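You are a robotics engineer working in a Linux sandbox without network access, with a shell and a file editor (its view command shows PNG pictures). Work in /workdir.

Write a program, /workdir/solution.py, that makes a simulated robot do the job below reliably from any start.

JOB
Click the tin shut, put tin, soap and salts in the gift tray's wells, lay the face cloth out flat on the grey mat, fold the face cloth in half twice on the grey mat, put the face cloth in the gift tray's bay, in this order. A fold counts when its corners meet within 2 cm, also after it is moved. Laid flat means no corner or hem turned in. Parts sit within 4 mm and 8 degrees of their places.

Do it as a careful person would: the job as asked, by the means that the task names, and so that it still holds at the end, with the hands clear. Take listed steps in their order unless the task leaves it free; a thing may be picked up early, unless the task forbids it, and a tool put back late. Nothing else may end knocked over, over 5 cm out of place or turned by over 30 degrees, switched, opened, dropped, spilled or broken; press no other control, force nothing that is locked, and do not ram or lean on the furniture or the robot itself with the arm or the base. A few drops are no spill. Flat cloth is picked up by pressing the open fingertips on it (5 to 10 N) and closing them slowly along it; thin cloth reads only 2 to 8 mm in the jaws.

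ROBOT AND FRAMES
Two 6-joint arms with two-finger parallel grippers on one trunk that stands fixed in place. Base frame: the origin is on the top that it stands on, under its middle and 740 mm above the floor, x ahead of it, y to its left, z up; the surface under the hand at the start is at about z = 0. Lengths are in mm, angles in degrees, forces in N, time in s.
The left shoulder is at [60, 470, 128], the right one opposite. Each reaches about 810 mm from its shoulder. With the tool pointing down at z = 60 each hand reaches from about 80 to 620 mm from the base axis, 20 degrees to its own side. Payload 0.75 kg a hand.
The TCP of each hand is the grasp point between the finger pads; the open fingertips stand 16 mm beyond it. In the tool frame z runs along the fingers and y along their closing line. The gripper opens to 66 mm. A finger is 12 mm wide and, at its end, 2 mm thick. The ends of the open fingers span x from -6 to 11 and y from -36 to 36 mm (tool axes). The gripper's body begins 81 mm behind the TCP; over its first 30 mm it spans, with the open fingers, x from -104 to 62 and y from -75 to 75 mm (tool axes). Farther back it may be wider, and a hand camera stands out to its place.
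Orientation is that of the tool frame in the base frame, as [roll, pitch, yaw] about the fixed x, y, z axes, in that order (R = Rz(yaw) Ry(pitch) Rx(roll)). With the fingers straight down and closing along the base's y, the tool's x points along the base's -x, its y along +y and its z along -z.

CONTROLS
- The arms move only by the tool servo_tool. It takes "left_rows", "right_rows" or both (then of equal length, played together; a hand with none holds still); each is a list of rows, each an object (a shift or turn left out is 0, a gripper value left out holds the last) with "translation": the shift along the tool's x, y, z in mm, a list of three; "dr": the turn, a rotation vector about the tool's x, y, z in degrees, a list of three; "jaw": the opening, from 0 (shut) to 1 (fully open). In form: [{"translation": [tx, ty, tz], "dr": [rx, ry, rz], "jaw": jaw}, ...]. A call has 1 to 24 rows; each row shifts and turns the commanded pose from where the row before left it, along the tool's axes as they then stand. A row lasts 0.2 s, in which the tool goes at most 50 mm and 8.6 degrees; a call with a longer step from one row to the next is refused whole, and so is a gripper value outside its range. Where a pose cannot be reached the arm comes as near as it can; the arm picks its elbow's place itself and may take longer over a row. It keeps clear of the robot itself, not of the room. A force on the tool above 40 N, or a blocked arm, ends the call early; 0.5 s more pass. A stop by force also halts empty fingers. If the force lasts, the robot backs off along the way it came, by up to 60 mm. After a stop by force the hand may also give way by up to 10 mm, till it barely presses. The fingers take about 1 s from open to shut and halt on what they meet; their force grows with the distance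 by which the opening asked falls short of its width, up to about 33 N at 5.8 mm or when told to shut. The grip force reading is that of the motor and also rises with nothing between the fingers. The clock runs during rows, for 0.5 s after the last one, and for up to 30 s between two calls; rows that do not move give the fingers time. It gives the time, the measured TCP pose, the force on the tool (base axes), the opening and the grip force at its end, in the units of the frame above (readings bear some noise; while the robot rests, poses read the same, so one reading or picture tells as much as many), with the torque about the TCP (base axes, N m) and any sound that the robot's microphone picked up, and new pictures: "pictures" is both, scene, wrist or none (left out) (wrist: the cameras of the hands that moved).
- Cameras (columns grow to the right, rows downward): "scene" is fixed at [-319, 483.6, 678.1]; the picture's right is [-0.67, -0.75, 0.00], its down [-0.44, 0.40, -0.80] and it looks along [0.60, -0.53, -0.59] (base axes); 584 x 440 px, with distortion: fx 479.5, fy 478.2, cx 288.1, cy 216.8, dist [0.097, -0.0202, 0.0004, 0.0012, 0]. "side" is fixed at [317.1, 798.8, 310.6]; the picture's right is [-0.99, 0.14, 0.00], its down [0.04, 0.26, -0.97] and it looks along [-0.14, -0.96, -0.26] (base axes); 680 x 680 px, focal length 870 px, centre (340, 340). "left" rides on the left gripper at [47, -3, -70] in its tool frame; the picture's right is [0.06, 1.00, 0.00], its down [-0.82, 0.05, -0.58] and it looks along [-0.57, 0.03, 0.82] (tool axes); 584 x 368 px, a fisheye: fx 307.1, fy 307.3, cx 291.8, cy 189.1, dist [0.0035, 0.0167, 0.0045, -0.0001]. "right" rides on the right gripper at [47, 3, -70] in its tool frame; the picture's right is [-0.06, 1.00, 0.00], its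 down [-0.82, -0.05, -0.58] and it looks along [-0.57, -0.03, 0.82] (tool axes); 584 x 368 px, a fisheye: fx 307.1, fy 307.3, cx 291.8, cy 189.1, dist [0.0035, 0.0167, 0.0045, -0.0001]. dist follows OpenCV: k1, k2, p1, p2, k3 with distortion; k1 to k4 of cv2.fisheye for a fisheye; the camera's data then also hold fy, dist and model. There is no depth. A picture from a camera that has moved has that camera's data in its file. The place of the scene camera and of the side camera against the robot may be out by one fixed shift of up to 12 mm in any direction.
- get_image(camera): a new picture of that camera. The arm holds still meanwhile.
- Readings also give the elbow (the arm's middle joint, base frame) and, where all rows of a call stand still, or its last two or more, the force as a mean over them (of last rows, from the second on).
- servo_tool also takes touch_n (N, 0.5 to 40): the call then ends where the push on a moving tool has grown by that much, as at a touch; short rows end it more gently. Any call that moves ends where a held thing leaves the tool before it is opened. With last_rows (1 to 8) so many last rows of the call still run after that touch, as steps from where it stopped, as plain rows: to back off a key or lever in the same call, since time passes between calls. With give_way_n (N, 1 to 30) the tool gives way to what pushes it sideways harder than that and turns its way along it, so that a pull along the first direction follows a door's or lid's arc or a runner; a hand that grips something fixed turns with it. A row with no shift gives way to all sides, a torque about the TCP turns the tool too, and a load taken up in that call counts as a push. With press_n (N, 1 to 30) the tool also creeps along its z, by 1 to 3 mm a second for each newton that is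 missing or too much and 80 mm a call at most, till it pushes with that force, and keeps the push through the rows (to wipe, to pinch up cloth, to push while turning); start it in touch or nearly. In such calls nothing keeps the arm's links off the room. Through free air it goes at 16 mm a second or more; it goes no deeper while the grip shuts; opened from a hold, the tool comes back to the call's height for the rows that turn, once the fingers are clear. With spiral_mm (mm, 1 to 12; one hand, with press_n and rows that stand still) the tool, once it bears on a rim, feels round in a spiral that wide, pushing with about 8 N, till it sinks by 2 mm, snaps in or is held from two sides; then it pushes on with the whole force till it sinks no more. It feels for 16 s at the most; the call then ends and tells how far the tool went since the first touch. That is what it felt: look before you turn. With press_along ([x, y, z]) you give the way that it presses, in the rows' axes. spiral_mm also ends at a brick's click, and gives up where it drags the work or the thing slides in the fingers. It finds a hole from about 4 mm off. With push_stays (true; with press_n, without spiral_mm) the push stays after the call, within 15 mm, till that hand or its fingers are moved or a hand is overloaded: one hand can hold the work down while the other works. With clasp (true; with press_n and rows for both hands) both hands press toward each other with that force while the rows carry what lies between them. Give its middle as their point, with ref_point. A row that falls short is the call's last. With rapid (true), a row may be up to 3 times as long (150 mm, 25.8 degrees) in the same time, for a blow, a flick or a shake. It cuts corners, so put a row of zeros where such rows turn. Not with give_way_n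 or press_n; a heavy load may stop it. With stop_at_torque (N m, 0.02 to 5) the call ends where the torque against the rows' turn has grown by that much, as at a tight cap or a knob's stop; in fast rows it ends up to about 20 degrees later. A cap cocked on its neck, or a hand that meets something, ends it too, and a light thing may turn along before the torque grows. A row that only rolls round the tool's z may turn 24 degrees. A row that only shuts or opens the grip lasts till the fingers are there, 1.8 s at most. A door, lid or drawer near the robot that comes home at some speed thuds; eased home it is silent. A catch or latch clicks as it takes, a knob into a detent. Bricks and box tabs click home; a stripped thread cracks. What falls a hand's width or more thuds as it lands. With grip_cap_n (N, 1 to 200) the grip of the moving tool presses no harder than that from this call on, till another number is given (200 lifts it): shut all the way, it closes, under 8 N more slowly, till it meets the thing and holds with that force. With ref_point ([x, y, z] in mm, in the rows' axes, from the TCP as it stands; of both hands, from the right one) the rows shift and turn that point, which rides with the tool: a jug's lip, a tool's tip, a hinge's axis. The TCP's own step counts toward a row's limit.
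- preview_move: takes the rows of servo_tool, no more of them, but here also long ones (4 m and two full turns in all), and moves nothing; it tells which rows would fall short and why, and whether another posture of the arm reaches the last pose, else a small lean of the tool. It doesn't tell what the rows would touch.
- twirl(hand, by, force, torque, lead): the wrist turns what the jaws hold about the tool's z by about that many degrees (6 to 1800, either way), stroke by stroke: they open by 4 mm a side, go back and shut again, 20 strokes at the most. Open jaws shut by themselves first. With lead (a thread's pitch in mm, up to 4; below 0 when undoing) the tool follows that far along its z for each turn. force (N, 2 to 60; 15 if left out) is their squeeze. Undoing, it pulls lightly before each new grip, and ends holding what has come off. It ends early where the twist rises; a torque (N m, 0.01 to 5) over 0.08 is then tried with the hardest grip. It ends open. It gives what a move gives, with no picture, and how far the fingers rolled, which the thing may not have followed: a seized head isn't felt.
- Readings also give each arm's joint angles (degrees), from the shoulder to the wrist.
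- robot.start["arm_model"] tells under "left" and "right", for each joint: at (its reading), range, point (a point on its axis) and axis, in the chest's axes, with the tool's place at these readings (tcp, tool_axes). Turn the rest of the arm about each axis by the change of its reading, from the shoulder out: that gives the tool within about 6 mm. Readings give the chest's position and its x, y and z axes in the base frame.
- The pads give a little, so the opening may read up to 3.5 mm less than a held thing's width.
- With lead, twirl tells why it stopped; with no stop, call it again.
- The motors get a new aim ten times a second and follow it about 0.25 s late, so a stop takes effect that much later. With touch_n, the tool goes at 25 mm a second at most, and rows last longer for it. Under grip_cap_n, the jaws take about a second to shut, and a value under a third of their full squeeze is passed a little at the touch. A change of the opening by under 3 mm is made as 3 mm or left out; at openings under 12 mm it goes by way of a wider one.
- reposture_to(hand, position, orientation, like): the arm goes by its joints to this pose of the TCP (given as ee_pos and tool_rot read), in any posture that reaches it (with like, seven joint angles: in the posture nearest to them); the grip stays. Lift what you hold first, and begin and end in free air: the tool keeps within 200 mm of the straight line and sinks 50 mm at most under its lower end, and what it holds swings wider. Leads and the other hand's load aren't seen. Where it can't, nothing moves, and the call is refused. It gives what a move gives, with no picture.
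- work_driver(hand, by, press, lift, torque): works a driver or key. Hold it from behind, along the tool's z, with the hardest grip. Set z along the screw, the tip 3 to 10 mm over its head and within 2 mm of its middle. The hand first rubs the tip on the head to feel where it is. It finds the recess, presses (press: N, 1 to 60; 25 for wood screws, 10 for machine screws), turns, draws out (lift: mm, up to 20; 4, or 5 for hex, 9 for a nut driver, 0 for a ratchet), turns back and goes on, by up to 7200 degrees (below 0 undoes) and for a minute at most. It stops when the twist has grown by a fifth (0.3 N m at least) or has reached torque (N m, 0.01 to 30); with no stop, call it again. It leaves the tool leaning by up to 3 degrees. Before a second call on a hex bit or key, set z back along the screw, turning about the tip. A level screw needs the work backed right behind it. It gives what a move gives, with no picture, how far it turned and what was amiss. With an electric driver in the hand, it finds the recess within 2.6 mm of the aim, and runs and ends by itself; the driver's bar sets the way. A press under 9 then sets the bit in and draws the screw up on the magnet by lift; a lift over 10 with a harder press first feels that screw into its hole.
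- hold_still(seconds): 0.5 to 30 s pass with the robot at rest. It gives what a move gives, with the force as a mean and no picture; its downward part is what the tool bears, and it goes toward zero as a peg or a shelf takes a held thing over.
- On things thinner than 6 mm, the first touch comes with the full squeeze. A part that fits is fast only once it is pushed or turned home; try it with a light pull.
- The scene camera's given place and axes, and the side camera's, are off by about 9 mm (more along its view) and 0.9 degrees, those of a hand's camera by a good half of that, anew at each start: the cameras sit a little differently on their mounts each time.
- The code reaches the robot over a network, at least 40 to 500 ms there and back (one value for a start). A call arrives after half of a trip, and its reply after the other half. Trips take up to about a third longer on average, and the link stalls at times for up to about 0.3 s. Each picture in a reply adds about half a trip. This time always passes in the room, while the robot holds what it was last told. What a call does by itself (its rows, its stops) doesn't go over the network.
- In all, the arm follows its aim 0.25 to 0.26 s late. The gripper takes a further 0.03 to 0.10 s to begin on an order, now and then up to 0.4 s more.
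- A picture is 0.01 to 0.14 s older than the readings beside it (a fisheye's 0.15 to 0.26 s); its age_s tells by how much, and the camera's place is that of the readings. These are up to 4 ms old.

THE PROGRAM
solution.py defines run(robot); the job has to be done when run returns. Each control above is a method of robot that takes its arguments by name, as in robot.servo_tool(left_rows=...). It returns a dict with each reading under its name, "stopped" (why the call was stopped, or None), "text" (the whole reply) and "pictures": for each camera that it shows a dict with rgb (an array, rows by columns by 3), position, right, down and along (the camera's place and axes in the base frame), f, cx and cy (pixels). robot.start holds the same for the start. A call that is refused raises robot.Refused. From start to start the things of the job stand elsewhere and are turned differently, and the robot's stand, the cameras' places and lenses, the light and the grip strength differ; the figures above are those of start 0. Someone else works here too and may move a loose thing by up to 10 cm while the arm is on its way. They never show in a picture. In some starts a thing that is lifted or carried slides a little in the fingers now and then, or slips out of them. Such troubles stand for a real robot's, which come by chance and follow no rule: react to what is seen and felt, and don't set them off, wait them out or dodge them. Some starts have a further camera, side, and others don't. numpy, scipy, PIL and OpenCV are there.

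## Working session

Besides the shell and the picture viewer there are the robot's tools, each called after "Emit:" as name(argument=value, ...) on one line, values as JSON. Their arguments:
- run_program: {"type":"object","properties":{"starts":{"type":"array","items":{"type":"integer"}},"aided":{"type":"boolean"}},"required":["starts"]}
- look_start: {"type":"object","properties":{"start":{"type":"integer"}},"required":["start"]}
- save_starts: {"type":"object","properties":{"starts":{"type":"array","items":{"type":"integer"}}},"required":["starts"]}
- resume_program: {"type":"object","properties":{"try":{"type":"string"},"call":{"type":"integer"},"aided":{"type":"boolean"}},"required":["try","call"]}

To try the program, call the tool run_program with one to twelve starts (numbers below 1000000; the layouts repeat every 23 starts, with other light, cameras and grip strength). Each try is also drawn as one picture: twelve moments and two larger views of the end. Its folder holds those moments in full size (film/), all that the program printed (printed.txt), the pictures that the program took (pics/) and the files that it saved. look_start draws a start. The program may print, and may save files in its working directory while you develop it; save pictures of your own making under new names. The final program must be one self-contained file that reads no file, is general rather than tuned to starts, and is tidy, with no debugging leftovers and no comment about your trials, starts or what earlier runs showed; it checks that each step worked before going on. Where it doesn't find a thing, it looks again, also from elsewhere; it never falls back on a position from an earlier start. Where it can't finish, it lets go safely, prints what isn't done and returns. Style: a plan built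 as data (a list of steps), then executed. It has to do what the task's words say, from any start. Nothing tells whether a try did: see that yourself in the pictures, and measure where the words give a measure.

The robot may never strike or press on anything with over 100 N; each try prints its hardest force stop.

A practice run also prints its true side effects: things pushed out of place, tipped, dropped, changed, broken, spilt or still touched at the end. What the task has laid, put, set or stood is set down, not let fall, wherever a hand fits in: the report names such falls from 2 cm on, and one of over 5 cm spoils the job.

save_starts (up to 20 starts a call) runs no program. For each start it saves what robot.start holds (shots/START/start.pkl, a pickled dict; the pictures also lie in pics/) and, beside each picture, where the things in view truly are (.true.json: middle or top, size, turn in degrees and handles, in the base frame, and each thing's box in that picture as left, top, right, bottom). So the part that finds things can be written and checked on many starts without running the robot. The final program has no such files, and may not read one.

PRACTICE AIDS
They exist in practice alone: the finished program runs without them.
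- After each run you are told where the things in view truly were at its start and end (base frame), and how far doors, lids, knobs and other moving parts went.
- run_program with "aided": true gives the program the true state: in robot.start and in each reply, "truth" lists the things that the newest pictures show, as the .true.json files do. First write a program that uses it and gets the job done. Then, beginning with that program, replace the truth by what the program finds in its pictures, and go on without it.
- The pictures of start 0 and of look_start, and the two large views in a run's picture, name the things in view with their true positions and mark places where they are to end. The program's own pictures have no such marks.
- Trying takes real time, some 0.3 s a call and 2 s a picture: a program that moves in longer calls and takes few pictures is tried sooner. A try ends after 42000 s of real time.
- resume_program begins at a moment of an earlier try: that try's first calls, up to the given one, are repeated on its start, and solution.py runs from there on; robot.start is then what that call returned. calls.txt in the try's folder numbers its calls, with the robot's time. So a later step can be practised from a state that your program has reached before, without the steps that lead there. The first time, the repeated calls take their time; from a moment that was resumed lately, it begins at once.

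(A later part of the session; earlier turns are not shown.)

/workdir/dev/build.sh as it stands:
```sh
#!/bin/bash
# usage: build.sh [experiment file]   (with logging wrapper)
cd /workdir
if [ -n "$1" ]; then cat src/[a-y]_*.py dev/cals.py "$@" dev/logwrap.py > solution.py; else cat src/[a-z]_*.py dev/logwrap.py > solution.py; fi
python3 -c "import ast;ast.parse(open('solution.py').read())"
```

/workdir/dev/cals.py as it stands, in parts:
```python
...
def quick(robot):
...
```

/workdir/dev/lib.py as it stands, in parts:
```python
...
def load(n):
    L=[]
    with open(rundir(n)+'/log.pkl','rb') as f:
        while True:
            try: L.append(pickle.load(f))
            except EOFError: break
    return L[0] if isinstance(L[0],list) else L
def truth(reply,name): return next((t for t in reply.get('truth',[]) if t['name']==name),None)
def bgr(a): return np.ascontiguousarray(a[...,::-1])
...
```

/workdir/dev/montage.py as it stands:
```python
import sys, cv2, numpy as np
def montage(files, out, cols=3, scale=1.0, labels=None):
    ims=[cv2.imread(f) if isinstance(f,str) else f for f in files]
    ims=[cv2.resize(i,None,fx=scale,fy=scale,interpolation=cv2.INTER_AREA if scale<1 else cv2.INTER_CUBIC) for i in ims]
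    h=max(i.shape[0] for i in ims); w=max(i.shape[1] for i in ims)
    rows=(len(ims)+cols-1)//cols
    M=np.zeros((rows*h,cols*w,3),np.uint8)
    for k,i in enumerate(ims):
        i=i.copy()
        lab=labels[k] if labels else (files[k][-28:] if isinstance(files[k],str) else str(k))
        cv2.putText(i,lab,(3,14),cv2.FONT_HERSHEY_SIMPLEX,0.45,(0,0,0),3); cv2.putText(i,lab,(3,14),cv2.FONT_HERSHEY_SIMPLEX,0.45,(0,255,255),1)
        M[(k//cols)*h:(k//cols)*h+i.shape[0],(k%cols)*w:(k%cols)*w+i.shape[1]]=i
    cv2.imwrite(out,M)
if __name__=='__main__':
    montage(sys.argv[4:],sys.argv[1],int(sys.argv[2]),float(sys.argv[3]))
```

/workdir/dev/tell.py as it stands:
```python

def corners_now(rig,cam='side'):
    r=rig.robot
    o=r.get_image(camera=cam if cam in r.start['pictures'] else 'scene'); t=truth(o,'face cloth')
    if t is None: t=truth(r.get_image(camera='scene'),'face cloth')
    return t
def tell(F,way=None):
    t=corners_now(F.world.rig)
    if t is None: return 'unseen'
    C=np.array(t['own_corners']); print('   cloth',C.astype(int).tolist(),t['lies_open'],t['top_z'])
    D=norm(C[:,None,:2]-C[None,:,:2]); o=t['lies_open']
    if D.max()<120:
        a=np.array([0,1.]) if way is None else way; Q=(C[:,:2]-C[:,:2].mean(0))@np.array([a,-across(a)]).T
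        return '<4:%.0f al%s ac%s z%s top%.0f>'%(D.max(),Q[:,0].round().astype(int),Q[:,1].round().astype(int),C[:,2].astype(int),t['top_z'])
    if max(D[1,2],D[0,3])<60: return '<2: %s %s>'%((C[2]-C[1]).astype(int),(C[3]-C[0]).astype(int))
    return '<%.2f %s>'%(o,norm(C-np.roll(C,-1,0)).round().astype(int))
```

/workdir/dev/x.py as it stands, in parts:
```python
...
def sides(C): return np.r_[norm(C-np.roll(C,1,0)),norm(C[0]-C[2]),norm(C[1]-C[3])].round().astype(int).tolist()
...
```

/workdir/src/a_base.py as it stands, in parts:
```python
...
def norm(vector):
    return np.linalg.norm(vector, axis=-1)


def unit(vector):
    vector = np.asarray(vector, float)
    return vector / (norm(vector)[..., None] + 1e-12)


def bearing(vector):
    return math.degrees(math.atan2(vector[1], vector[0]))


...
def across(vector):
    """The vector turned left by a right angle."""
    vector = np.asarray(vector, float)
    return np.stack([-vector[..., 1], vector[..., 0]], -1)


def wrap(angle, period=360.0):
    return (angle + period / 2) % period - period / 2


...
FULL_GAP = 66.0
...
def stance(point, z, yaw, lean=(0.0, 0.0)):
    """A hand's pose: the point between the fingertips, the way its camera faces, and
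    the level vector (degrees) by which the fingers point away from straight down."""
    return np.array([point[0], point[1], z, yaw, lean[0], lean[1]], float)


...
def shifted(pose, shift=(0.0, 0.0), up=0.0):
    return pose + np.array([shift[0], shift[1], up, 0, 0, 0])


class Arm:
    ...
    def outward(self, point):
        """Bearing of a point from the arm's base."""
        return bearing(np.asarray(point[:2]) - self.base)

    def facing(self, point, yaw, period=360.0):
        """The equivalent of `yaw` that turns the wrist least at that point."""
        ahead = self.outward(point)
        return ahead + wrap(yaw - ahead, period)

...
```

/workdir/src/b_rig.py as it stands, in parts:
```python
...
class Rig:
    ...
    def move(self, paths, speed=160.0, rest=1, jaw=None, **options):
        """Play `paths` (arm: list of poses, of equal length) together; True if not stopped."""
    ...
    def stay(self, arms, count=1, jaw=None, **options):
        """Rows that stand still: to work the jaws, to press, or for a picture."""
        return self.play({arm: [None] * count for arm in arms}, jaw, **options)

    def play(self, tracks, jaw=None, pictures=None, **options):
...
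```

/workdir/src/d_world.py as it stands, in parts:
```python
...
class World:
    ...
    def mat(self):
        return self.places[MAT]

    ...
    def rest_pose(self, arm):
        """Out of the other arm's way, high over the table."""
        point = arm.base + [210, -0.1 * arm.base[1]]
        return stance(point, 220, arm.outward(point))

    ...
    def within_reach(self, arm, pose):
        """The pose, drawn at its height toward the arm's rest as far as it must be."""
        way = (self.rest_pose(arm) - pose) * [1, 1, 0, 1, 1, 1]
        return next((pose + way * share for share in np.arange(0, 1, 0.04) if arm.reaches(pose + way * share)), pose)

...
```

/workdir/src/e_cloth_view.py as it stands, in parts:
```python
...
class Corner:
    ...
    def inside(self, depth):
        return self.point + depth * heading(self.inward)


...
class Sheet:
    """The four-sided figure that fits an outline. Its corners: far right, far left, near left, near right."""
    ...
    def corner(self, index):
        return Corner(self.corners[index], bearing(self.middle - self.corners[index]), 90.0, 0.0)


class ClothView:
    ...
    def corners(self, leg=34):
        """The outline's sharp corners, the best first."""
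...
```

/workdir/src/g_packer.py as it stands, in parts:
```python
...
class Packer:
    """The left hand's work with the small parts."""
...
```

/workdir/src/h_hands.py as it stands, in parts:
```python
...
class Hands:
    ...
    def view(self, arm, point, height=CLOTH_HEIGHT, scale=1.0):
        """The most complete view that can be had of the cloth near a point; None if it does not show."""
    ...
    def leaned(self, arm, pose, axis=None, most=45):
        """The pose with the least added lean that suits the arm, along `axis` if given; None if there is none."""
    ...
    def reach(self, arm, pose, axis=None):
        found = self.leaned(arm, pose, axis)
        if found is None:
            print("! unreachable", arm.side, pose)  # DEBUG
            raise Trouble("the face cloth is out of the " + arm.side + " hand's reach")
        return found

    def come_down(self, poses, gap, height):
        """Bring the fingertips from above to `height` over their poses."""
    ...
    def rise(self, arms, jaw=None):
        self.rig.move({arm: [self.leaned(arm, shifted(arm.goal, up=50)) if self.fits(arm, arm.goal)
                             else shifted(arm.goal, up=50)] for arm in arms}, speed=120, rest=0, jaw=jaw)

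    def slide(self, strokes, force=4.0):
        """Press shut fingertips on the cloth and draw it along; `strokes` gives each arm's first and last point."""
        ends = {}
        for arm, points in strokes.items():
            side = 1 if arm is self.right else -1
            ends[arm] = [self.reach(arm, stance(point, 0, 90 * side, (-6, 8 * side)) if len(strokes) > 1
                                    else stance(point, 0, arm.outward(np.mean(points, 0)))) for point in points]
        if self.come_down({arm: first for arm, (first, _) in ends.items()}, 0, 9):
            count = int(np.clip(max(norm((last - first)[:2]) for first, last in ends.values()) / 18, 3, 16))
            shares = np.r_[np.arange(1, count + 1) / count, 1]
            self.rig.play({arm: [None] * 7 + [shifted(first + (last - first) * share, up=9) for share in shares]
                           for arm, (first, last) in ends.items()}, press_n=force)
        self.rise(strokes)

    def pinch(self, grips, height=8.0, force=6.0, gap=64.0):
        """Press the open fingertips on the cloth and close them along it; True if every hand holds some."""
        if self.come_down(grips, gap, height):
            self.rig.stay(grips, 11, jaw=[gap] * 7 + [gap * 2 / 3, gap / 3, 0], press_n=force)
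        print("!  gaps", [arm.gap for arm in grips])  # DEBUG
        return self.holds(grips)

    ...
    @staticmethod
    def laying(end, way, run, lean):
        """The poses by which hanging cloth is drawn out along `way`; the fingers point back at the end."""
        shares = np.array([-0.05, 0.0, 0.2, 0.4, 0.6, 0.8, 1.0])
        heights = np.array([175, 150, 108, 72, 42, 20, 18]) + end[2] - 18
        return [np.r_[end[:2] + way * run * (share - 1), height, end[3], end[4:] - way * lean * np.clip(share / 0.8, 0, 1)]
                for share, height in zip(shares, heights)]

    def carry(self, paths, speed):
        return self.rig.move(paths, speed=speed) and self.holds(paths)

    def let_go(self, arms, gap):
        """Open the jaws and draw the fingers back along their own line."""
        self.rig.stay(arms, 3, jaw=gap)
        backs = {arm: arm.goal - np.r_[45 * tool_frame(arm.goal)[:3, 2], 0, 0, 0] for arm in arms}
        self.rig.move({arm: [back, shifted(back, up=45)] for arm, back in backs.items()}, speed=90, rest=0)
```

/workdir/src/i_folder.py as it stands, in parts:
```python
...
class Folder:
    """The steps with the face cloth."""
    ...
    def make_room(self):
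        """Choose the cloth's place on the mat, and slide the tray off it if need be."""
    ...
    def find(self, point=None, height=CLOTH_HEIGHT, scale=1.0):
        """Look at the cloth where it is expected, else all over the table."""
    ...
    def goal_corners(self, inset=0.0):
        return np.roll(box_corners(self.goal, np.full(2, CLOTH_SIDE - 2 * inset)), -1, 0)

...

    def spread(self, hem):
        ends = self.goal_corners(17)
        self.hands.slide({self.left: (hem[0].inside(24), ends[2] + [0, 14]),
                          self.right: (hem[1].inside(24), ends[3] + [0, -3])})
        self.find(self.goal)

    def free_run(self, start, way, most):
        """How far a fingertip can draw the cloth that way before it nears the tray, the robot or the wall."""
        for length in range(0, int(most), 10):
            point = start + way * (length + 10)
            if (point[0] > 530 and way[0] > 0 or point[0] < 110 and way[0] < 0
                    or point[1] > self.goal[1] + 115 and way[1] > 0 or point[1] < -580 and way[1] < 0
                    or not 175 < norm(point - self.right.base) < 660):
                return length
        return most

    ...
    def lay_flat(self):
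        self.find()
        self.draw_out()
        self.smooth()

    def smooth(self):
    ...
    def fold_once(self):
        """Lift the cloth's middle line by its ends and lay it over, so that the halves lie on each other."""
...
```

```bash
cd /workdir && python3 - <<'E'
p='src/h_hands.py'; s=open(p).read()
old=s[s.index("    def slide("):s.index("    def pinch(")]
new='''    def slide(self, strokes, force=4.0, height=9):
        """Press shut fingertips on the cloth and draw it along; `strokes` gives each arm's line of points."""
        paths = {}
        for arm, points in strokes.items():
            side = 1 if arm is self.right else -1
            paths[arm] = np.array([self.reach(arm, stance(point, 0, 90 * side, (-6, 8 * side)) if len(strokes) > 1
                                              else stance(point, 0, arm.outward(np.mean(points, 0))))
                                   for point in points])
        if self.come_down({arm: path[0] for arm, path in paths.items()}, 0, height):
            run = np.r_[0, np.cumsum(np.max([norm(np.diff(path[:, :2], axis=0)) for path in paths.values()], 0) + 1)]
            marks = np.r_[np.linspace(0, run[-1], int(np.clip(run[-1] / 18, 3, 16)) + 1)[1:], run[-1]]
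            self.rig.play({arm: [None] * 7 + [shifted(np.array([np.interp(mark, run, values) for values in path.T]),
                                                      up=height) for mark in marks]
                           for arm, path in paths.items()}, press_n=force)
        self.rise(strokes)

'''
s=s.replace(old,new)
s=s.replace('''    def laying(end, way, run, lean):''','''    def laying(end, way, run, lean, length=140):''')
s=s.replace('''np.array([175, 150, 108, 72, 42, 20, 18]) + end[2] - 18''','''np.array([157, 132, 90, 54, 24, 2, 0]) * length / 140 + end[2]''')
open(p,'w').write(s)
p='src/i_folder.py'; s=open(p).read()
old=s[s.index("    def spread("):s.index("    def free_run(")]
new='''    def spread(self, hem):
        """Draw the hem taut and square to the mat, then toward the robot."""
        starts, ends = [corner.inside(24) for corner in hem], self.goal_corners(17)[2:] + [[0, 10], [0, -5]]
        x = max(min(start[0] for start in starts) - 10, ends[0][0])
        self.hands.slide({arm: (start, np.array([x, end[1]]), end)
                          for arm, start, end in zip((self.left, self.right), starts, ends)})
        self.find(self.goal)

'''
s=s.replace(old,new)
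open(p,'w').write(s)
E
cat > dev/e12.py <<'E'

STARTS=[3,4,7,9,11,12,13,18,2,16,10,0]
def run(robot):
    s,rig,W,L,R=quick(robot); v=STARTS.index(s) if s in STARTS else 7
    P=Packer(W); F=Folder(W,P); H=F.hands
    rig.move({arm:[W.rest_pose(arm)] for arm in W.arms},speed=220,jaw=FULL_GAP)
    F.FIRST_LEAN=[40,52][v%2]
    def square(point,way):
        F.find(point,14.,0.7); sq=Sheet(F.view.outline); print('! sq',sq.sides.round(),'%.1f'%sq.misfit); return sq
    try:
        F.make_room(); F.lay_flat()
        try: F.fold_once()
        except Trouble as e: print('! trouble',e)
        strip=Sheet(F.view.outline); way=-across(strip.ahead)
        if v>=6:
            for k in range(2):
                pts={arm:strip.middle-strip.ahead*45+across(strip.ahead)*sg*100 for arm,sg in((L,1),(R,-1))}
                H.slide({arm:(p,p+strip.ahead*14) for arm,p in pts.items()},force=[1.0,3.0][k],height=15); print('! S%d'%k,tell(F))
                if v>=9: break
            F.find(strip.middle,8.,0.85); strip=Sheet(F.view.outline)
        off=[22,38,52][v%3]; lean=[60,45][v//3%2]
        pose=stance(strip.middle+strip.ahead*off,0,R.facing(strip.middle,bearing(strip.ahead),180))
        print('! v lean1',F.FIRST_LEAN,'off',off,'lean',lean)
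        if H.pinch({R:H.reach(R,pose,strip.ahead)},height=15):
            length=[140,150,165][v%3]
            path=[H.leaned(R,p,strip.ahead,20) for p in H.laying(shifted(pose,way*50,25),way,200,lean,length)]
            if any(p is None for p in path): print('! no path',[p is None for p in path]); path=[p for p in path if p is not None]
            if not H.carry({R:[shifted(R.goal,up=40),shifted(pose,-way*40,120)]+path[:1]},100): print('! lost')
            print('! hang',tell(F,way))
            if not H.carry({R:path[1:]},100): print('! lost')
            print('! lay',tell(F,way))
        last=R.goal.copy(); H.let_go([R],30); print('! free',tell(F,way))
        sq=square(last[:2]-way*60,way)
        def gather(g,keep=False):
            c=sq.corners[2]; d=unit(sq.corners[0]-c); p=H.reach(R,stance(c+d*24,0,R.facing(c,bearing(d),180)),d)
            H.come_down({R:p},66,5)
            rig.stay([R],11,jaw=[66]*7+[(66*2+g)/3,(66+2*g)/3,g],press_n=2.0,pictures='wrist'); print('! G%d'%g,R.gap,tell(F,way))
            if keep: return p,d
            rig.stay([R],3,jaw=66); H.rise([R]); print('! open',tell(F,way))
        for op in [['G34','G20','C'],['P','U','G28','C'],['M','P','G28','C']][(v//3+v)%3]:
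            if op[0]=='G': gather(int(op[1:]))
            elif op=='C':
                p,d=gather(0,True); g=R.goal.copy()
                if not H.carry({R:[H.reach(R,shifted(g,d*a,z-g[2]),d) for a,z in((3,40),(25,110),(70,180),(110,245))]},90): print('! lost')
                print('! Chang',tell(F,way))
                path=[H.leaned(R,q,d,25) for q in H.laying(shifted(p,up=16),-d,230,0,200)]
                if not H.carry({R:[q for q in path if q is not None]},90): print('! lost')
                print('! Claid',tell(F,way)); rig.stay([R],4,jaw=66); H.rise([R]); print('! Cfree',tell(F,way))
            elif op=='P':
                p=(sq.corners[0]+sq.corners[3])/2-way*25+sq.ahead*10
                H.slide({R:(p,p+way*10)},force=3.0,height=30); print('! P',tell(F,way))
            elif op=='U':
                p=sq.middle-sq.ahead*30
                H.slide({R:(p,p+way*14)},force=1.0,height=28); print('! U',tell(F,way))
            elif op=='M':
                edge=(sq.corners[0]+sq.corners[3])/2; g=H.reach(R,stance(edge-way*16,0,R.facing(edge,bearing(way),180)),way)
                H.pinch({R:g},height=24); g=R.goal.copy()
                if not H.carry({R:[H.reach(R,shifted(g,-way*a,z-g[2]),way) for a,z in ((5,55),(30,120),(100,185))]},90): print('! lost')
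                path=[H.leaned(R,q,way,20) for q in H.laying(shifted(g,up=24-g[2]),way,150,20)]
                if not H.carry({R:[q for q in path if q is not None]},90): print('! lost')
                rig.stay([R],4,jaw=[20,36,50,60]); H.rise([R]); print('! M',tell(F,way))
            if op[0]!='G': sq=square(sq.middle,way)
        # recovery
        c=sq.corners[2]; d=unit(sq.corners[0]-c)
        for k,f in enumerate((1.0,1.0)):
            g=H.reach(R,stance(c+d*[42,60][k],0,R.facing(c,bearing(d),180)),d)
            H.pinch({R:g},height=26,force=f,gap=[56,50][k])
            if 2.5<R.gap<7.5 or k: break
            rig.stay([R],4,jaw=60); H.rise([R])
        g=R.goal.copy(); end=F.goal+[170,115]; start=np.array([330,end[1]-470]); dd=unit(end-start)
        yaw=R.facing(start,g[3]+wrap(bearing(-dd)-bearing(d)))
        up=[W.within_reach(R,shifted(g,d*a,z-g[2])) for a,z in((5,60),(30,200),(40,400))]
        H.carry({R:up},120); print('! Rhang',tell(F))
        path=[W.within_reach(R,q) for q in H.laying(stance(end,14,yaw),dd,450,0,365)]
        H.carry({R:path},130); rig.stay([R],4,jaw=60); H.rise([R]); print('! Rlaid',tell(F))
        F.find(end-dd*170); F.smooth(); print('! recovered')
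    except Trouble as e: print('! trouble',e)
E
sed -i 's/\[:1500\]/[:int(globals().get("ECHO",1500))]/' dev/logwrap.py; echo "ECHO=0" >> dev/e12.py
cat dev/t24.py; dev/build.sh dev/tell.py dev/e12.py
```

```text
# dry check of the planned poses for all layouts
exec(open('/workdir/dev/lib.py').read())
print(turn([0,-30,0])[:,2])
for s in range(20):
    st=pickle.load(open(f'/workdir/shots/{s}/start.pkl','rb')); T={}
    for f in glob.glob(f'/workdir/shots/{s}/pics/*.true.json'):
        for t in json.load(open(f))['things']: T[t['name']]=t
    rig=Rig(FakeRobot(st)); W=World(rig); L,R=W.arms; t=T["gift tray's bay"]
    W.places={TRAY:flat_frame(*t['top'][:2],t['yaw'])@flat_frame(0,41,0),MAT:flat_frame(*T['grey mat']['top'][:2],0)}
    P=Packer(W); F=Folder(W,P); H=F.hands; out=[]
    def slide(p):
        sh=p-W.tray[:2,3]; g=P.wall_grip(sh); out.append('slide %s'%sh.round()); W.places[TRAY]=frame(raised(sh,0))@W.tray
    P.slide_tray=slide; F.make_room()
    f=lambda p:'X' if p is None else '%d,%d'%tuple(p[4:])
    E=F.goal_corners(17)
    out+=['sp',f(H.leaned(L,stance(E[2],0,-90,(-6,-8)))),f(H.leaned(R,stance(E[3],0,90,(-6,8)))),f(H.leaned(L,stance(F.goal+[200,115],0,-90,(-6,-8)))),f(H.leaned(R,stance(F.goal+[200,115],0,60)))]
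    way=np.array([1.,0])
    for arm,inw in((L,np.array([0,-1.])),(R,np.array([0,1.]))):
        pose=stance(F.goal-inw*124-way*8,0,bearing(inw),inw*8); path=[pose,shifted(pose,up=35),shifted(pose,-way*25,110)]+H.laying(shifted(pose,way*75,18),way,190,40)
        ok=[H.leaned(arm,p,inw) for p in path]; out+=[arm.side[0],' '.join('X' if p is None else '%d'%p[5] for p in ok)]
    v=W.vantage(R,F.goal,470,150,-20,25); out.append(str(v.round()))
    print(s,F.goal.round(),' | '.join(out))
```

Emit:
run_program(starts=[3,4,13,7,18], aided=true)

```text
start 3: the program ran to its end; ended at 663 s after 264 calls; force stops 0; side effects: none; picture: runs/015_start3/film.png
truly, at the start (base frame, mm): scrub tin middle [267.0, 243.0, 23.0], turned -96.0 degrees; soap bar middle [164.0, 155.0, 20.0], turned -104.0 degrees; bath salt tube middle [259.0, 143.0, 37.0], turned -96.0 degrees; tin lid middle [170.0, 250.0, 12.0], turned -96.0 degrees; face cloth middle [283.0, -552.0, 21.0], its own corners [[271.0, -627.0, 5.0], [336.0, -551.0, 3.0], [284.0, -411.0, 3.0], [194.0, -623.0, 4.0]], 34% lying open; grey mat top [185.0, -210.0, 0.0], turned 90.0 degrees; gift tray's bay top [209.0, 198.0, 6.0], turned -96.0 degrees; gift tray middle [250.0, 194.0, 12.0], turned -96.0 degrees
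truly, at the end (base frame, mm): scrub tin middle [267.0, 243.0, 23.0], turned -96.0 degrees; soap bar middle [164.0, 155.0, 20.0], turned -104.0 degrees; bath salt tube middle [259.0, 143.0, 37.0], turned -96.0 degrees; tin lid middle [170.0, 250.0, 12.0], turned -96.0 degrees; face cloth middle [446.0, -139.0, 13.0], its own corners [[385.0, -41.0, 22.0], [422.0, -69.0, 31.0], [400.0, -71.0, 29.0], [321.0, -175.0, 3.0]], 34% lying open; grey mat top [185.0, -210.0, 0.0], turned 90.0 degrees; gift tray's bay top [209.0, 198.0, 6.0], turned -96.0 degrees; gift tray middle [250.0, 194.0, 12.0], turned -96.0 degrees
wall 2832 s |

start 4: the program ran to its end; ended at 778 s after 267 calls; force stops 0; side effects: none; picture: runs/015_start4/film.png
truly, at the start (base frame, mm): scrub tin middle [204.0, 263.0, 23.0], turned -86.0 degrees; soap bar middle [117.0, 158.0, 20.0], turned -94.0 degrees; bath salt tube middle [213.0, 163.0, 37.0], turned -86.0 degrees; tin lid middle [108.0, 254.0, 12.0], turned -86.0 degrees; face cloth middle [310.0, -505.0, 20.0], its own corners [[286.0, -575.0, 4.0], [364.0, -515.0, 3.0], [335.0, -363.0, 3.0], [205.0, -560.0, 4.0]], 35% lying open; grey mat top [185.0, -210.0, 0.0], turned 90.0 degrees; gift tray's bay top [155.0, 209.0, 6.0], turned -86.0 degrees; gift tray middle [196.0, 212.0, 12.0], turned -86.0 degrees; cotton bud pot middle [675.0, -480.0, 48.0], turned -75.0 degrees
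truly, at the end (base frame, mm): scrub tin middle [204.0, 263.0, 23.0], turned -86.0 degrees; soap bar middle [117.0, 158.0, 20.0], turned -94.0 degrees; bath salt tube middle [213.0, 163.0, 37.0], turned -86.0 degrees; tin lid middle [108.0, 254.0, 12.0], turned -86.0 degrees; face cloth middle [190.0, -273.0, 6.0], its own corners [[302.0, -418.0, 3.0], [219.0, -161.0, 3.0], [69.0, -147.0, 3.0], [324.0, -232.0, 3.0]], 58% lying open; grey mat top [185.0, -210.0, 0.0], turned 90.0 degrees; gift tray's bay top [155.0, 209.0, 6.0], turned -86.0 degrees; gift tray middle [196.0, 212.0, 12.0], turned -86.0 degrees
wall 2784 s |

start 13: the program ran to its end; ended at 748 s after 296 calls; force stops 0; side effects: none; picture: runs/015_start13/film.png
truly, at the start (base frame, mm): scrub tin middle [195.0, 181.0, 23.0], turned 40.0 degrees; soap bar middle [330.0, 170.0, 20.0], turned 32.0 degrees; bath salt tube middle [271.0, 246.0, 37.0], turned 40.0 degrees; tin lid middle [258.0, 107.0, 12.0], turned 40.0 degrees; face cloth middle [306.0, -482.0, 23.0], its own corners [[293.0, -555.0, 7.0], [358.0, -481.0, 3.0], [296.0, -343.0, 3.0], [228.0, -554.0, 4.0]], 32% lying open; grey mat top [185.0, -210.0, 0.0], turned 90.0 degrees; gift tray's bay top [267.0, 171.0, 6.0], turned 40.0 degrees; gift tray middle [241.0, 203.0, 12.0], turned 40.0 degrees
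truly, at the end (base frame, mm): scrub tin middle [195.0, 181.0, 23.0], turned 40.0 degrees; soap bar middle [330.0, 170.0, 20.0], turned 32.0 degrees; bath salt tube middle [271.0, 246.0, 37.0], turned 40.0 degrees; tin lid middle [258.0, 107.0, 12.0], turned 40.0 degrees; face cloth middle [310.0, -439.0, 13.0], its own corners [[317.0, -375.0, 3.0], [326.0, -344.0, 3.0], [312.0, -330.0, 7.0], [286.0, -347.0, 11.0]], 29% lying open; grey mat top [185.0, -210.0, 0.0], turned 90.0 degrees; gift tray's bay top [267.0, 171.0, 6.0], turned 40.0 degrees; gift tray middle [241.0, 203.0, 12.0], turned 40.0 degrees
wall 3361 s |

start 7: the program ran to its end; ended at 728 s after 276 calls; force stops 0; side effects: none; picture: runs/015_start7/film.png
truly, at the start (base frame, mm): scrub tin middle [304.0, 177.0, 23.0], turned -175.0 degrees; soap bar middle [198.0, 263.0, 20.0], turned 177.0 degrees; bath salt tube middle [204.0, 167.0, 37.0], turned -175.0 degrees; tin lid middle [294.0, 274.0, 12.0], turned -175.0 degrees; face cloth middle [316.0, -575.0, 21.0], its own corners [[284.0, -648.0, 5.0], [366.0, -592.0, 3.0], [358.0, -439.0, 3.0], [210.0, -613.0, 5.0]], 34% lying open; grey mat top [185.0, -210.0, 0.0], turned 90.0 degrees; gift tray's bay top [250.0, 226.0, 6.0], turned -175.0 degrees; gift tray middle [253.0, 185.0, 12.0], turned -175.0 degrees
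truly, at the end (base frame, mm): scrub tin middle [304.0, 177.0, 23.0], turned -175.0 degrees; soap bar middle [198.0, 263.0, 20.0], turned 177.0 degrees; bath salt tube middle [204.0, 167.0, 37.0], turned -175.0 degrees; tin lid middle [294.0, 274.0, 12.0], turned -175.0 degrees; face cloth middle [250.0, -508.0, 12.0], its own corners [[201.0, -345.0, 3.0], [286.0, -496.0, 14.0], [293.0, -487.0, 7.0], [372.0, -466.0, 3.0]], 39% lying open; grey mat top [185.0, -210.0, 0.0], turned 90.0 degrees; gift tray's bay top [250.0, 226.0, 6.0], turned -175.0 degrees; gift tray middle [253.0, 185.0, 12.0], turned -175.0 degrees
wall 2895 s |

start 18: the program ran to its end; ended at 709 s after 281 calls; force stops 0; side effects: none; picture: runs/015_start18/film.png
truly, at the start (base frame, mm): scrub tin middle [299.0, 141.0, 23.0], turned 91.0 degrees; soap bar middle [391.0, 241.0, 20.0], turned 83.0 degrees; bath salt tube middle [295.0, 241.0, 37.0], turned 91.0 degrees; tin lid middle [396.0, 145.0, 12.0], turned 91.0 degrees; face cloth middle [273.0, -495.0, 21.0], its own corners [[247.0, -567.0, 7.0], [328.0, -507.0, 3.0], [301.0, -355.0, 3.0], [182.0, -551.0, 6.0]], 34% lying open; grey mat top [185.0, -160.0, 0.0], turned 90.0 degrees; gift tray's bay top [351.0, 192.0, 6.0], turned 91.0 degrees; gift tray middle [310.0, 191.0, 12.0], turned 91.0 degrees; cotton bud pot middle [675.0, -430.0, 48.0], turned -75.0 degrees
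truly, at the end (base frame, mm): scrub tin middle [299.0, 141.0, 23.0], turned 91.0 degrees; soap bar middle [391.0, 241.0, 20.0], turned 83.0 degrees; bath salt tube middle [295.0, 241.0, 37.0], turned 91.0 degrees; tin lid middle [396.0, 145.0, 12.0], turned 91.0 degrees; face cloth middle [201.0, -171.0, 8.0], its own corners [[213.0, -226.0, 8.0], [217.0, -160.0, 3.0], [371.0, -109.0, 3.0], [109.0, -19.0, 3.0]], 63% lying open; grey mat top [185.0, -160.0, 0.0], turned 90.0 degrees; gift tray's bay top [351.0, 192.0, 6.0], turned 91.0 degrees; gift tray middle [310.0, 191.0, 12.0], turned 91.0 degrees
wall 2478 s |
```

```bash
cd /workdir; for s in 3 4 7 13 18; do echo "== $s"; grep -E '^!|Traceback|Error' runs/015_start$s/trace.txt | sed -e 's/^! *//' -e 's/\. / /g' -e 's/  */ /g' -e 's/\[ /[/g' | tr '\n' '|' | cut -c1-3000; echo; done
```

```text
== 3
sheet 0.73 [254 290 280 202.] 32.7 True <0.74 [127 269 273 274]>|sheet 0.98 [273 277 281 279.] 3.0 True <0.98 [269 272 271 275]>|sheet 0.97 [275 275 282 275.] 3.6 True <0.98 [270 273 271 274]>|gaps [6.8, 6.2]|strip [285 140 290 152.] 12.2 <2: [-8 17 0] [-30 19 3]>|trouble the first fold's corners do not meet|v lean1 40 off 22 lean 60|gaps [13.0]|hang <4:87 al[20 -22 -43 44] ac[-15 -3 10 9] z[40 58 55 61] top199>|lay <4:47 al[-16 -2 -3 21] ac[-21 -5 17 8] z[3 7 3 3] top44>|free <4:47 al[-16 -2 -2 21] ac[-21 -5 17 8] z[3 7 3 3] top37>|sq [146 158 146 139.] 12.7|G34 33.5 <4:29 al[-11 1 -6 16] ac[-12 2 12 -2] z[1 11 10 3] top34>|open <4:45 al[-18 -2 0 20] ac[-20 -1 17 5] z[3 7 3 3] top34>|G20 18.1 <4:23 al[-9 -1 -4 14] ac[-2 -1 6 -4] z[1 11 4 2] top37>|open <4:45 al[-20 -1 3 18] ac[-20 -1 19 3] z[3 5 3 3] top30>|G0 7.3 <4:23 al[-3 0 -6 9] ac[1 -2 9 -8] z[2 16 9 2] top37>|Chang <4:23 al[-2 0 -6 9] ac[0 -2 9 -8] z[241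 255 248 242] top274>|Claid <4:23 al[-3 0 -6 9] ac[1 -2 9 -8] z[14 28 20 14] top47>|Cfree <4:38 al[-13 2 2 10] ac[-15 0 20 -5] z[3 7 6 3] top34>|sq [151 134 145 153.] 10.0|gaps [7.3]|Rhang <4:46 al[2 9 13 -25] ac[11 12 -4 -19] z[366 379 382 164] top402>|Rlaid <0.33 [49 25 108 130]>|sheet 0.33 [157 192 196 186.] 51.7 True <0.33 [49 25 108 130]>|draw [193 -348.] [-0 -0.]|draw [329 -256.] [198 136.]|sheet 0.33 [192 188 179 189.] 56.3 True <0.34 [50 24 123 143]>|draw [378 -227.] [-183 -122.]|draw [355 -238.] [175 116.]|sheet 0.33 [197 160 186 198.] 60.2 True <0.34 [48 23 128 148]>|draw [369 -225.] [-188 -115.]|draw [347 -238.] [179 110.]|sheet 0.33 [222 158 172 198.] 80.9 True <0.34 [48 23 129 149]>|draw [360 -226.] [-182 -105.]|draw [343 -233.] [182 105.]|sheet 0.33 [208 154 181 198.] 70.3 True <0.34 [47 22 131 149]>|draw [361 -223.] [-180 -109.]|draw [347 -227.] [180 109.]|sheet 0.34 [209 181 172 191.] 70.5 True <0.35 [48 23 131 149]>|draw [362 -217.] [-185 -119.]|draw [339 -228.] [185 119.]|sheet 0.33 [204 182 176 190.] 67.4 True <0.34 [47 22 132 149]>|draw [364 -217.] [-179 -127.]|draw [341 -231.] [188 133.]|sheet 0.33 [200 181 176 188.] 63.4 True <0.35 [46 22 132 149]>|draw [370 -205.] [-190 -130.]|draw [340 -222.] [190 130.]|trouble the face cloth would not lie flat|

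== 4
sheet 0.59 [197 283 221 212.] 20.7 True <0.61 [103 263 273 166]>|sheet 0.92 [259 269 286 279.] 27.4 True <0.93 [222 271 272 277]>|draw [311 -133.] [52 47.]|draw [134 -294.] [-7 -7.]|sheet 0.99 [279 274 281 279.] 3.8 True <1.00 [274 273 275 275]>|sheet 1.00 [281 278 283 277.] 3.4 True <1.00 [276 276 275 277]>|unreachable left [280.9 -69.1 18 -91.8 -52.2 -6.4]|trouble the face cloth is out of the left hand's reach|v lean1 52 off 38 lean 60|gaps [4.2]|hang <4:112 al[1 -38 -11 48] ac[-45 -32 67 10] z[62 65 3 7] top218>|lay <0.29 [31 127 81 58]>|free <0.30 [31 128 81 59]>|sq [249 219 181 124.] 135.4|P <0.30 [30 140 82 61]>|sq [261 228 190 126.] 148.7|U <0.30 [29 138 81 62]>|sq [260 229 192 123.] 148.2|G28 27.3 <0.28 [29 146 79 62]>|open <0.30 [29 139 81 62]>|G0 6.6 <0.26 [30 157 84 61]>|Chang <4:104 al[36 -42 28 -21] ac[30 -22 42 -50] z[3 142 208 20] top273>|Claid <0.46 [177 161 253 113]>|Cfree <0.48 [177 160 256 114]>|sq [199 316 136 273.] 90.7|gaps [0.0]|gaps [0.0]|Rhang <0.48 [177 160 256 114]>|Rlaid <0.48 [177 160 256 114]>|sheet 0.47 [202 331 130 279.] 76.9 True <0.48 [177 160 256 114]>|draw [340 -159.] [50 75.]|draw [329 -193.] [-116 -175.]|sheet 0.55 [198 325 149 308.] 63.2 True <0.55 [218 151 267 152]>|draw [310 -274.] [217 102.]|draw [418 -225.] [-235 -110.]|sheet 0.56 [237 440 140 313.] 162.6 True <0.57 [271 152 267 185]>|draw [312 -283.] [218 74.]|draw [399 -253.] [-227 -77.]|sheet 0.56 [235 448 146 314.] 163.8 True <0.57 [271 153 268 186]>|draw [306 -277.] [217 78.]|draw [389 -246.] [-226 -81.]|sheet 0.56 [239 439 144 313.] 164.9 True <0.57 [272 153 268 187]>|draw [299 -272.] [224 86.]|draw [389 -232.] [-233 -89.]|sheet 0.57 [230 434 153 313.] 153.8 True <0.58 [271 151 268 188]>|draw [290 -257.] [235 110.]|draw [393 -203.] [-244 -115.]|sheet 0.56 [237 430 146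 311.] 158.4 True <0.57 [271 151 269 188]>|draw [281 -249.] [242 119.]|draw [389 -192.] [-242 -119.]|sheet 0.58 [240 451 150 313.] 165.7 True <0.58 [271 152 270 188]>|draw [273 -236.] [252 144.]|draw [403 -159.] [-260 -149.]|trouble the face cloth would not lie flat|

== 7
sheet 0.68 [286 291 283 155.] 29.6 True <0.68 [103 272 271 276]>|sheet 0.97 [272 274 279 279.] 4.5 True <0.98 [267 272 272 276]>|sheet 0.98 [274 277 282 277.] 4.9 True <0.98 [268 274 273 275]>|gaps [6.6, 6.4]|strip [288 141 283 142.] 5.7 <2: [-8 11 2] [-15 10 9]>|v lean1 40 off 52 lean 60|gaps [9.0]|hang <4:72 al[25 -22 -34 32] ac[-24 11 18 -5] z[35 63 63 46] top217>|lay <4:74 al[-16 10 12 -6] ac[-37 19 32 -14] z[3 3 3 3] top41>|free <4:74 al[-16 10 11 -5] ac[-37 18 32 -14] z[3 3 3 3] top44>|sq [146 175 152 143.] 49.7|gaps [13.6]|M <4:60 al[-17 10 19 -12] ac[-28 8 21 0] z[3 4 8 3] top53>|sq [147 152 110 172.] 51.4|P <4:60 al[-17 10 19 -12] ac[-28 8 21 0] z[3 4 8 3] top53>|sq [173 131 134 127.] 25.9|G28 29.2 <4:62 al[-21 11 21 -11] ac[-27 8 19 0] z[4 4 6 3] top49>|open <4:61 al[-14 9 17 -12] ac[-30 11 22 -3] z[3 3 5 3] top48>|G0 3.6 <4:59 al[-23 10 19 -6] ac[-24 6 19 -2] z[2 3 3 3] top46>|Chang <4:91 al[34 -2 -6 -25] ac[10 20 30 -59] z[230 33 5 9] top254>|Claid <0.33 [121 12 87 148]>|Cfree <0.34 [119 12 87 145]>|sq [211 203 184 202.] 78.0|gaps [0.0]|gaps [0.0]|Rhang <0.34 [119 12 87 145]>|Rlaid <0.34 [119 12 87 145]>|sheet 0.34 [209 202 196 211.] 78.1 True <0.34 [119 12 87 145]>|draw [198 -210.] [-88 21.]|draw [247 -213.] [282 -67.]|sheet 0.35 [191 251 234 48.] 15.4 True <0.36 [152 13 83 195]>|draw [506 -221.] [17 10.]|draw [420 -269.] [-199 -115.]|sheet 0.36 [199 249 227 51.] 15.3 True <0.36 [153 13 87 197]>|draw [333 -327.] [192 85.]|draw [412 -288.] [-201 -89.]|sheet 0.36 [197 251 230 55.] 15.6 True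 <0.37 [154 13 87 201]>|draw [326 -323.] [200 92.]|draw [410 -279.] [-200 -92.]|sheet 0.37 [204 253 228 53.] 15.4 True <0.37 [156 12 87 204]>|draw [330 -320.] [197 73.]|draw [408 -284.] [-206 -76.]|sheet 0.37 [199 258 221 63.] 14.4 True <0.37 [165 14 87 218]>|draw [318 -307.] [206 102.]|draw [409 -257.] [-206 -102.]|sheet 0.38 [202 262 225 63.] 14.9 True <0.39 [169 15 86 222]>|draw [318 -297.] [205 104.]|draw [407 -249.] [-205 -104.]|sheet 0.38 [201 261 222 66.] 13.5 True <0.39 [170 14 87 222]>|draw [271 -254.] [21 169.]|draw [276 -249.] [-41 -327.]|trouble the face cloth would not lie flat|

== 13
sheet 0.74 [252 286 280 206.] 34.1 True <0.76 [137 269 275 275]>|draw [436 -274.] [87 -24.]|draw [239 -227.] [-125 35.]|sheet 0.97 [275 278 277 275.] 3.6 True <1.00 [272 272 276 275]>|sheet 0.98 [275 274 280 280.] 4.9 True <0.99 [274 272 276 276]>|gaps [4.5, 6.9]|strip [282 139 285 138.] 8.7 <0.51 [14 275 10 278]>|S0 <0.50 [14 274 10 276]>|S1 <0.51 [14 273 10 274]>|v lean1 40 off 22 lean 60|gaps [8.6]|hang <4:43 al[18 14 -13 -20] ac[-9 -1 0 10] z[50 39 32 52] top202>|lay <4:43 al[22 -1 -20 -1] ac[-11 0 1 11] z[3 3 4 14] top42>|free <4:44 al[22 -1 -20 -1] ac[-11 -1 1 10] z[3 3 5 15] top33>|sq [146 139 163 139.] 7.2|gaps [9.3]|M <4:42 al[7 -12 -12 17] ac[-20 -12 12 19] z[3 3 6 17] top45>|sq [138 137 153 121.] 7.0|P <4:41 al[7 -11 -13 17] ac[-20 -11 12 20] z[3 3 5 16] top43>|sq [146 138 157 128.] 13.5|G28 26.6 <4:41 al[13 -1 -18 6] ac[-17 -2 9 10] z[3 3 17 22] top47>|open <4:39 al[10 -10 -15 15] ac[-18 -11 10 19] z[3 3 8 16] top39>|G0 4.5 <4:49 al[24 -1 -21 -2] ac[-10 3 8 0] z[4 1 14 23] top46>|Chang <4:45 al[19 8 -23 -4] ac[-7 2 7 -2] z[240 231 252 261] top279>|Claid <4:50 al[23 7 -24 -6] ac[-8 0 8 0] z[13 3 26 34] top53>|Cfree <4:50 al[19 8 -27 0] ac[-18 1 2 14] z[6 3 21 26] top42>|sq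 [146 132 146 140.] 10.5|gaps [11.0]|gaps [16.2]|Rhang <4:42 al[-16 6 20 -10] ac[16 3 -6 -14] z[391 394 414 413] top426>|Rlaid <4:44 al[-26 3 18 5] ac[0 14 5 -19] z[3 3 8 13] top35>|sheet 0.27 [130 159 148 153.] 14.8 True <4:44 al[-26 3 18 5] ac[0 14 5 -19] z[3 3 8 13] top35>|draw [444 -135.] [78 -20.]|draw [403 -122.] [-165 42.]|sheet 0.28 [137 166 147 149.] 9.9 True <4:44 al[-26 3 18 6] ac[0 16 6 -22] z[3 3 7 9] top32>|draw [365 -112.] [156 -34.]|draw [396 -111.] [-137 30.]|sheet 0.28 [137 166 149 148.] 9.8 True <4:44 al[-26 3 18 4] ac[2 15 4 -22] z[3 3 7 9] top32>|draw [384 -105.] [138 -24.]|draw [388 -97.] [-89 16.]|sheet 0.28 [137 166 149 148.] 10.6 True <4:44 al[-26 4 18 3] ac[3 15 4 -23] z[3 3 7 9] top32>|draw [370 -169.] [12 -410.]|draw [381 -427.] [-10 340.]|sheet 0.28 [145 165 141 148.] 9.9 True <4:47 al[-28 4 20 4] ac[5 16 3 -25] z[3 3 6 10] top32>|draw [311 -157.] [-199 20.]|draw [246 -152.] [279 -28.]|sheet 0.28 [145 141 166 144.] 7.7 True <4:45 al[-26 5 19 3] ac[6 16 3 -24] z[3 3 6 10] top32>|draw [446 -100.] [-4 20.]|draw [471 -216.] [58 -315.]|sheet 0.28 [143 165 143 150.] 9.0 True <4:46 al[-27 4 19 4] ac[5 16 3 -25] z[3 3 7 11] top32>|draw [452 -449.] [-219 23.]|draw [364 -435.] [159 -17.]|sheet 0.28 [149 141 165 145.] 10.3 True <4:45 al[-26 5 19 2] ac[6 16 2 -24] z[3 3 7 11] top32>|draw [526 -446.] [0 -0.]|draw [394 -441.] [-160 7.]|trouble the face cloth would not lie flat|

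== 18
sheet 0.73 [256 291 278 201.] 30.8 True <0.74 [123 270 272 273]>|draw [434 -265.] [96 -27.]|draw [248 -223.] [-135 38.]|sheet 0.97 [275 280 278 273.] 6.6 True <1.00 [270 271 274 273]>|sheet 1.00 [276 278 283 282.] 5.0 True <0.99 [273 272 274 274]>|unreachable left [250.4 -72.1 20 -92.2 -52.3 -6 ]|trouble the face cloth is out of the left hand's reach|S0 <1.00 [273 272 273 274]>|S1 <0.99 [273 272 269 275]>|v lean1 52 off 38 lean 60|gaps [4.1]|hang <0.18 [102 40 162 77]>|lay <0.33 [107 62 211 98]>|free <0.34 [107 61 211 97]>|sq [135 233 201 130.] 17.4|G34 34.0 <0.34 [107 61 211 97]>|open <0.34 [107 61 211 97]>|G20 20.2 <0.33 [107 61 213 99]>|open <0.34 [107 61 211 97]>|G0 3.5 <0.33 [107 61 214 99]>|Chang <4:81 al[-1 21 -31 10] ac[2 -30 -21 49] z[14 3 19 248] top261>|Claid <0.36 [79 37 161 219]>|Cfree <0.37 [81 37 161 220]>|sq [95 235 238 182.] 34.4|gaps [0.0]|gaps [0.0]|Rhang <0.38 [82 36 160 218]>|Rlaid <0.38 [82 36 160 218]>|sheet 0.37 [168 142 242 182.] 23.4 True <0.38 [82 36 160 218]>|draw [306 -153.] [50 75.]|draw [251 -241.] [-66 -100.]|sheet 0.48 [181 165 253 192.] 14.3 True <0.48 [73 16 152 222]>|draw [176 -235.] [-57 18.]|draw [281 -263.] [248 -79.]|sheet 0.50 [176 198 259 189.] 15.2 True <0.50 [69 16 164 229]>|draw [502 -244.] [22 20.]|draw [390 -349.] [-155 -142.]|sheet 0.60 [158 278 254 205.] 15.0 True <0.60 [70 149 275 225]>|draw [278 -525.] [-12 -30.]|draw [333 -387.] [116 301.]|sheet 0.61 [237 288 257 188.] 71.3 True <0.62 [67 152 278 228]>|sheet 0.61 [147 278 273 198.] 10.0 True <0.61 [67 149 273 235]>|draw [133 -294.] [-5 -8.]|draw [235 -139.] [38 59.]|sheet 0.63 [156 283 274 204.] 10.5 True <0.62 [64 156 278 232]>|draw [154 -253.] [-35 -49.]|draw [241 -130.] [35 49.]|sheet 0.63 [157 284 274 203.] 12.0 True <0.63 [65 159 277 231]>|draw [151 -257.] [-29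 -41.]|draw [242 -124.] [29 41.]|trouble the face cloth would not lie flat|
```

```bash
cd /workdir
for s in 3 7 13 4 18; do echo == $s; grep -E "cloth \[\[|gaps" runs/015_start$s/trace.txt | awk '/gaps/{n++} n<2' | tail -3; done
python3 - <<'E'
exec(open('/workdir/dev/lib.py').read())
ims=[];labs=[]
for s in (3,7,13):
    L=load('/workdir/runs/015_start%d'%s); idx=[i for i,c in enumerate(L) if 'right' in (c['out'].get('pictures') or {}) and i and c['kw'].get('right_rows',[{}])[-1].get('jaw')==0]
    T=[]
    for i in idx:
        t=truth(L[i]['out'],'face cloth')
        if t: T.append((i,t['lies_open']))
    a=[i for i,o in T if o>0.96][-1]; rest=[i for i,o in T if i>a]; sq=[i for i,o in T if i>a and o<0.4][0]
    for i in (a,rest[0],sq):
        ims.append(bgr(L[i]['out']['pictures']['right']['rgb'])[:300,110:470]); labs.append('s%d #%d'%(s,i))
montage(ims,'/workdir/tmp/m1.png',3,1.2,labs)
E
```

```text
== 3
   cloth [[349, -358, 3], [364, -88, 4], [93, -53, 3], [77, -323, 8]] 0.98 9.0
!  gaps [6.8, 6.2]
   cloth [[176, -350, 4], [181, -76, 3], [173, -59, 3], [146, -331, 7]] 0.55 23.0
== 7
   cloth [[355, -352, 3], [362, -84, 4], [90, -55, 3], [81, -328, 7]] 0.98 9.0
!  gaps [6.6, 6.4]
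   cloth [[179, -350, 3], [178, -76, 3], [170, -65, 5], [164, -340, 12]] 0.51 24.0
== 13
   cloth [[167, -333, 8], [158, -323, 3], [168, -48, 6], [164, -55, 12]] 0.51 24.0
   cloth [[167, -332, 8], [158, -322, 3], [174, -48, 6], [171, -56, 12]] 0.5 24.0
   cloth [[176, -332, 8], [167, -323, 3], [177, -50, 6], [174, -58, 12]] 0.51 24.0
== 4
   cloth [[266, -203, 3], [321, -126, 142], [255, -194, 208], [348, -148, 20]] 0.14 273.0
   cloth [[362, -278, 3], [342, -102, 3], [189, -152, 4], [438, -194, 3]] 0.46 46.0
   cloth [[362, -278, 3], [342, -102, 3], [188, -145, 3], [439, -194, 3]] 0.48 36.0
== 18
   cloth [[286, -155, 14], [317, -178, 3], [310, -126, 19], [239, -164, 248]] 0.21 261.0
   cloth [[322, -238, 16], [321, -160, 3], [292, -183, 8], [161, -90, 19]] 0.36 50.0
   cloth [[323, -240, 16], [321, -160, 3], [293, -183, 9], [158, -95, 7]] 0.37 49.0
```

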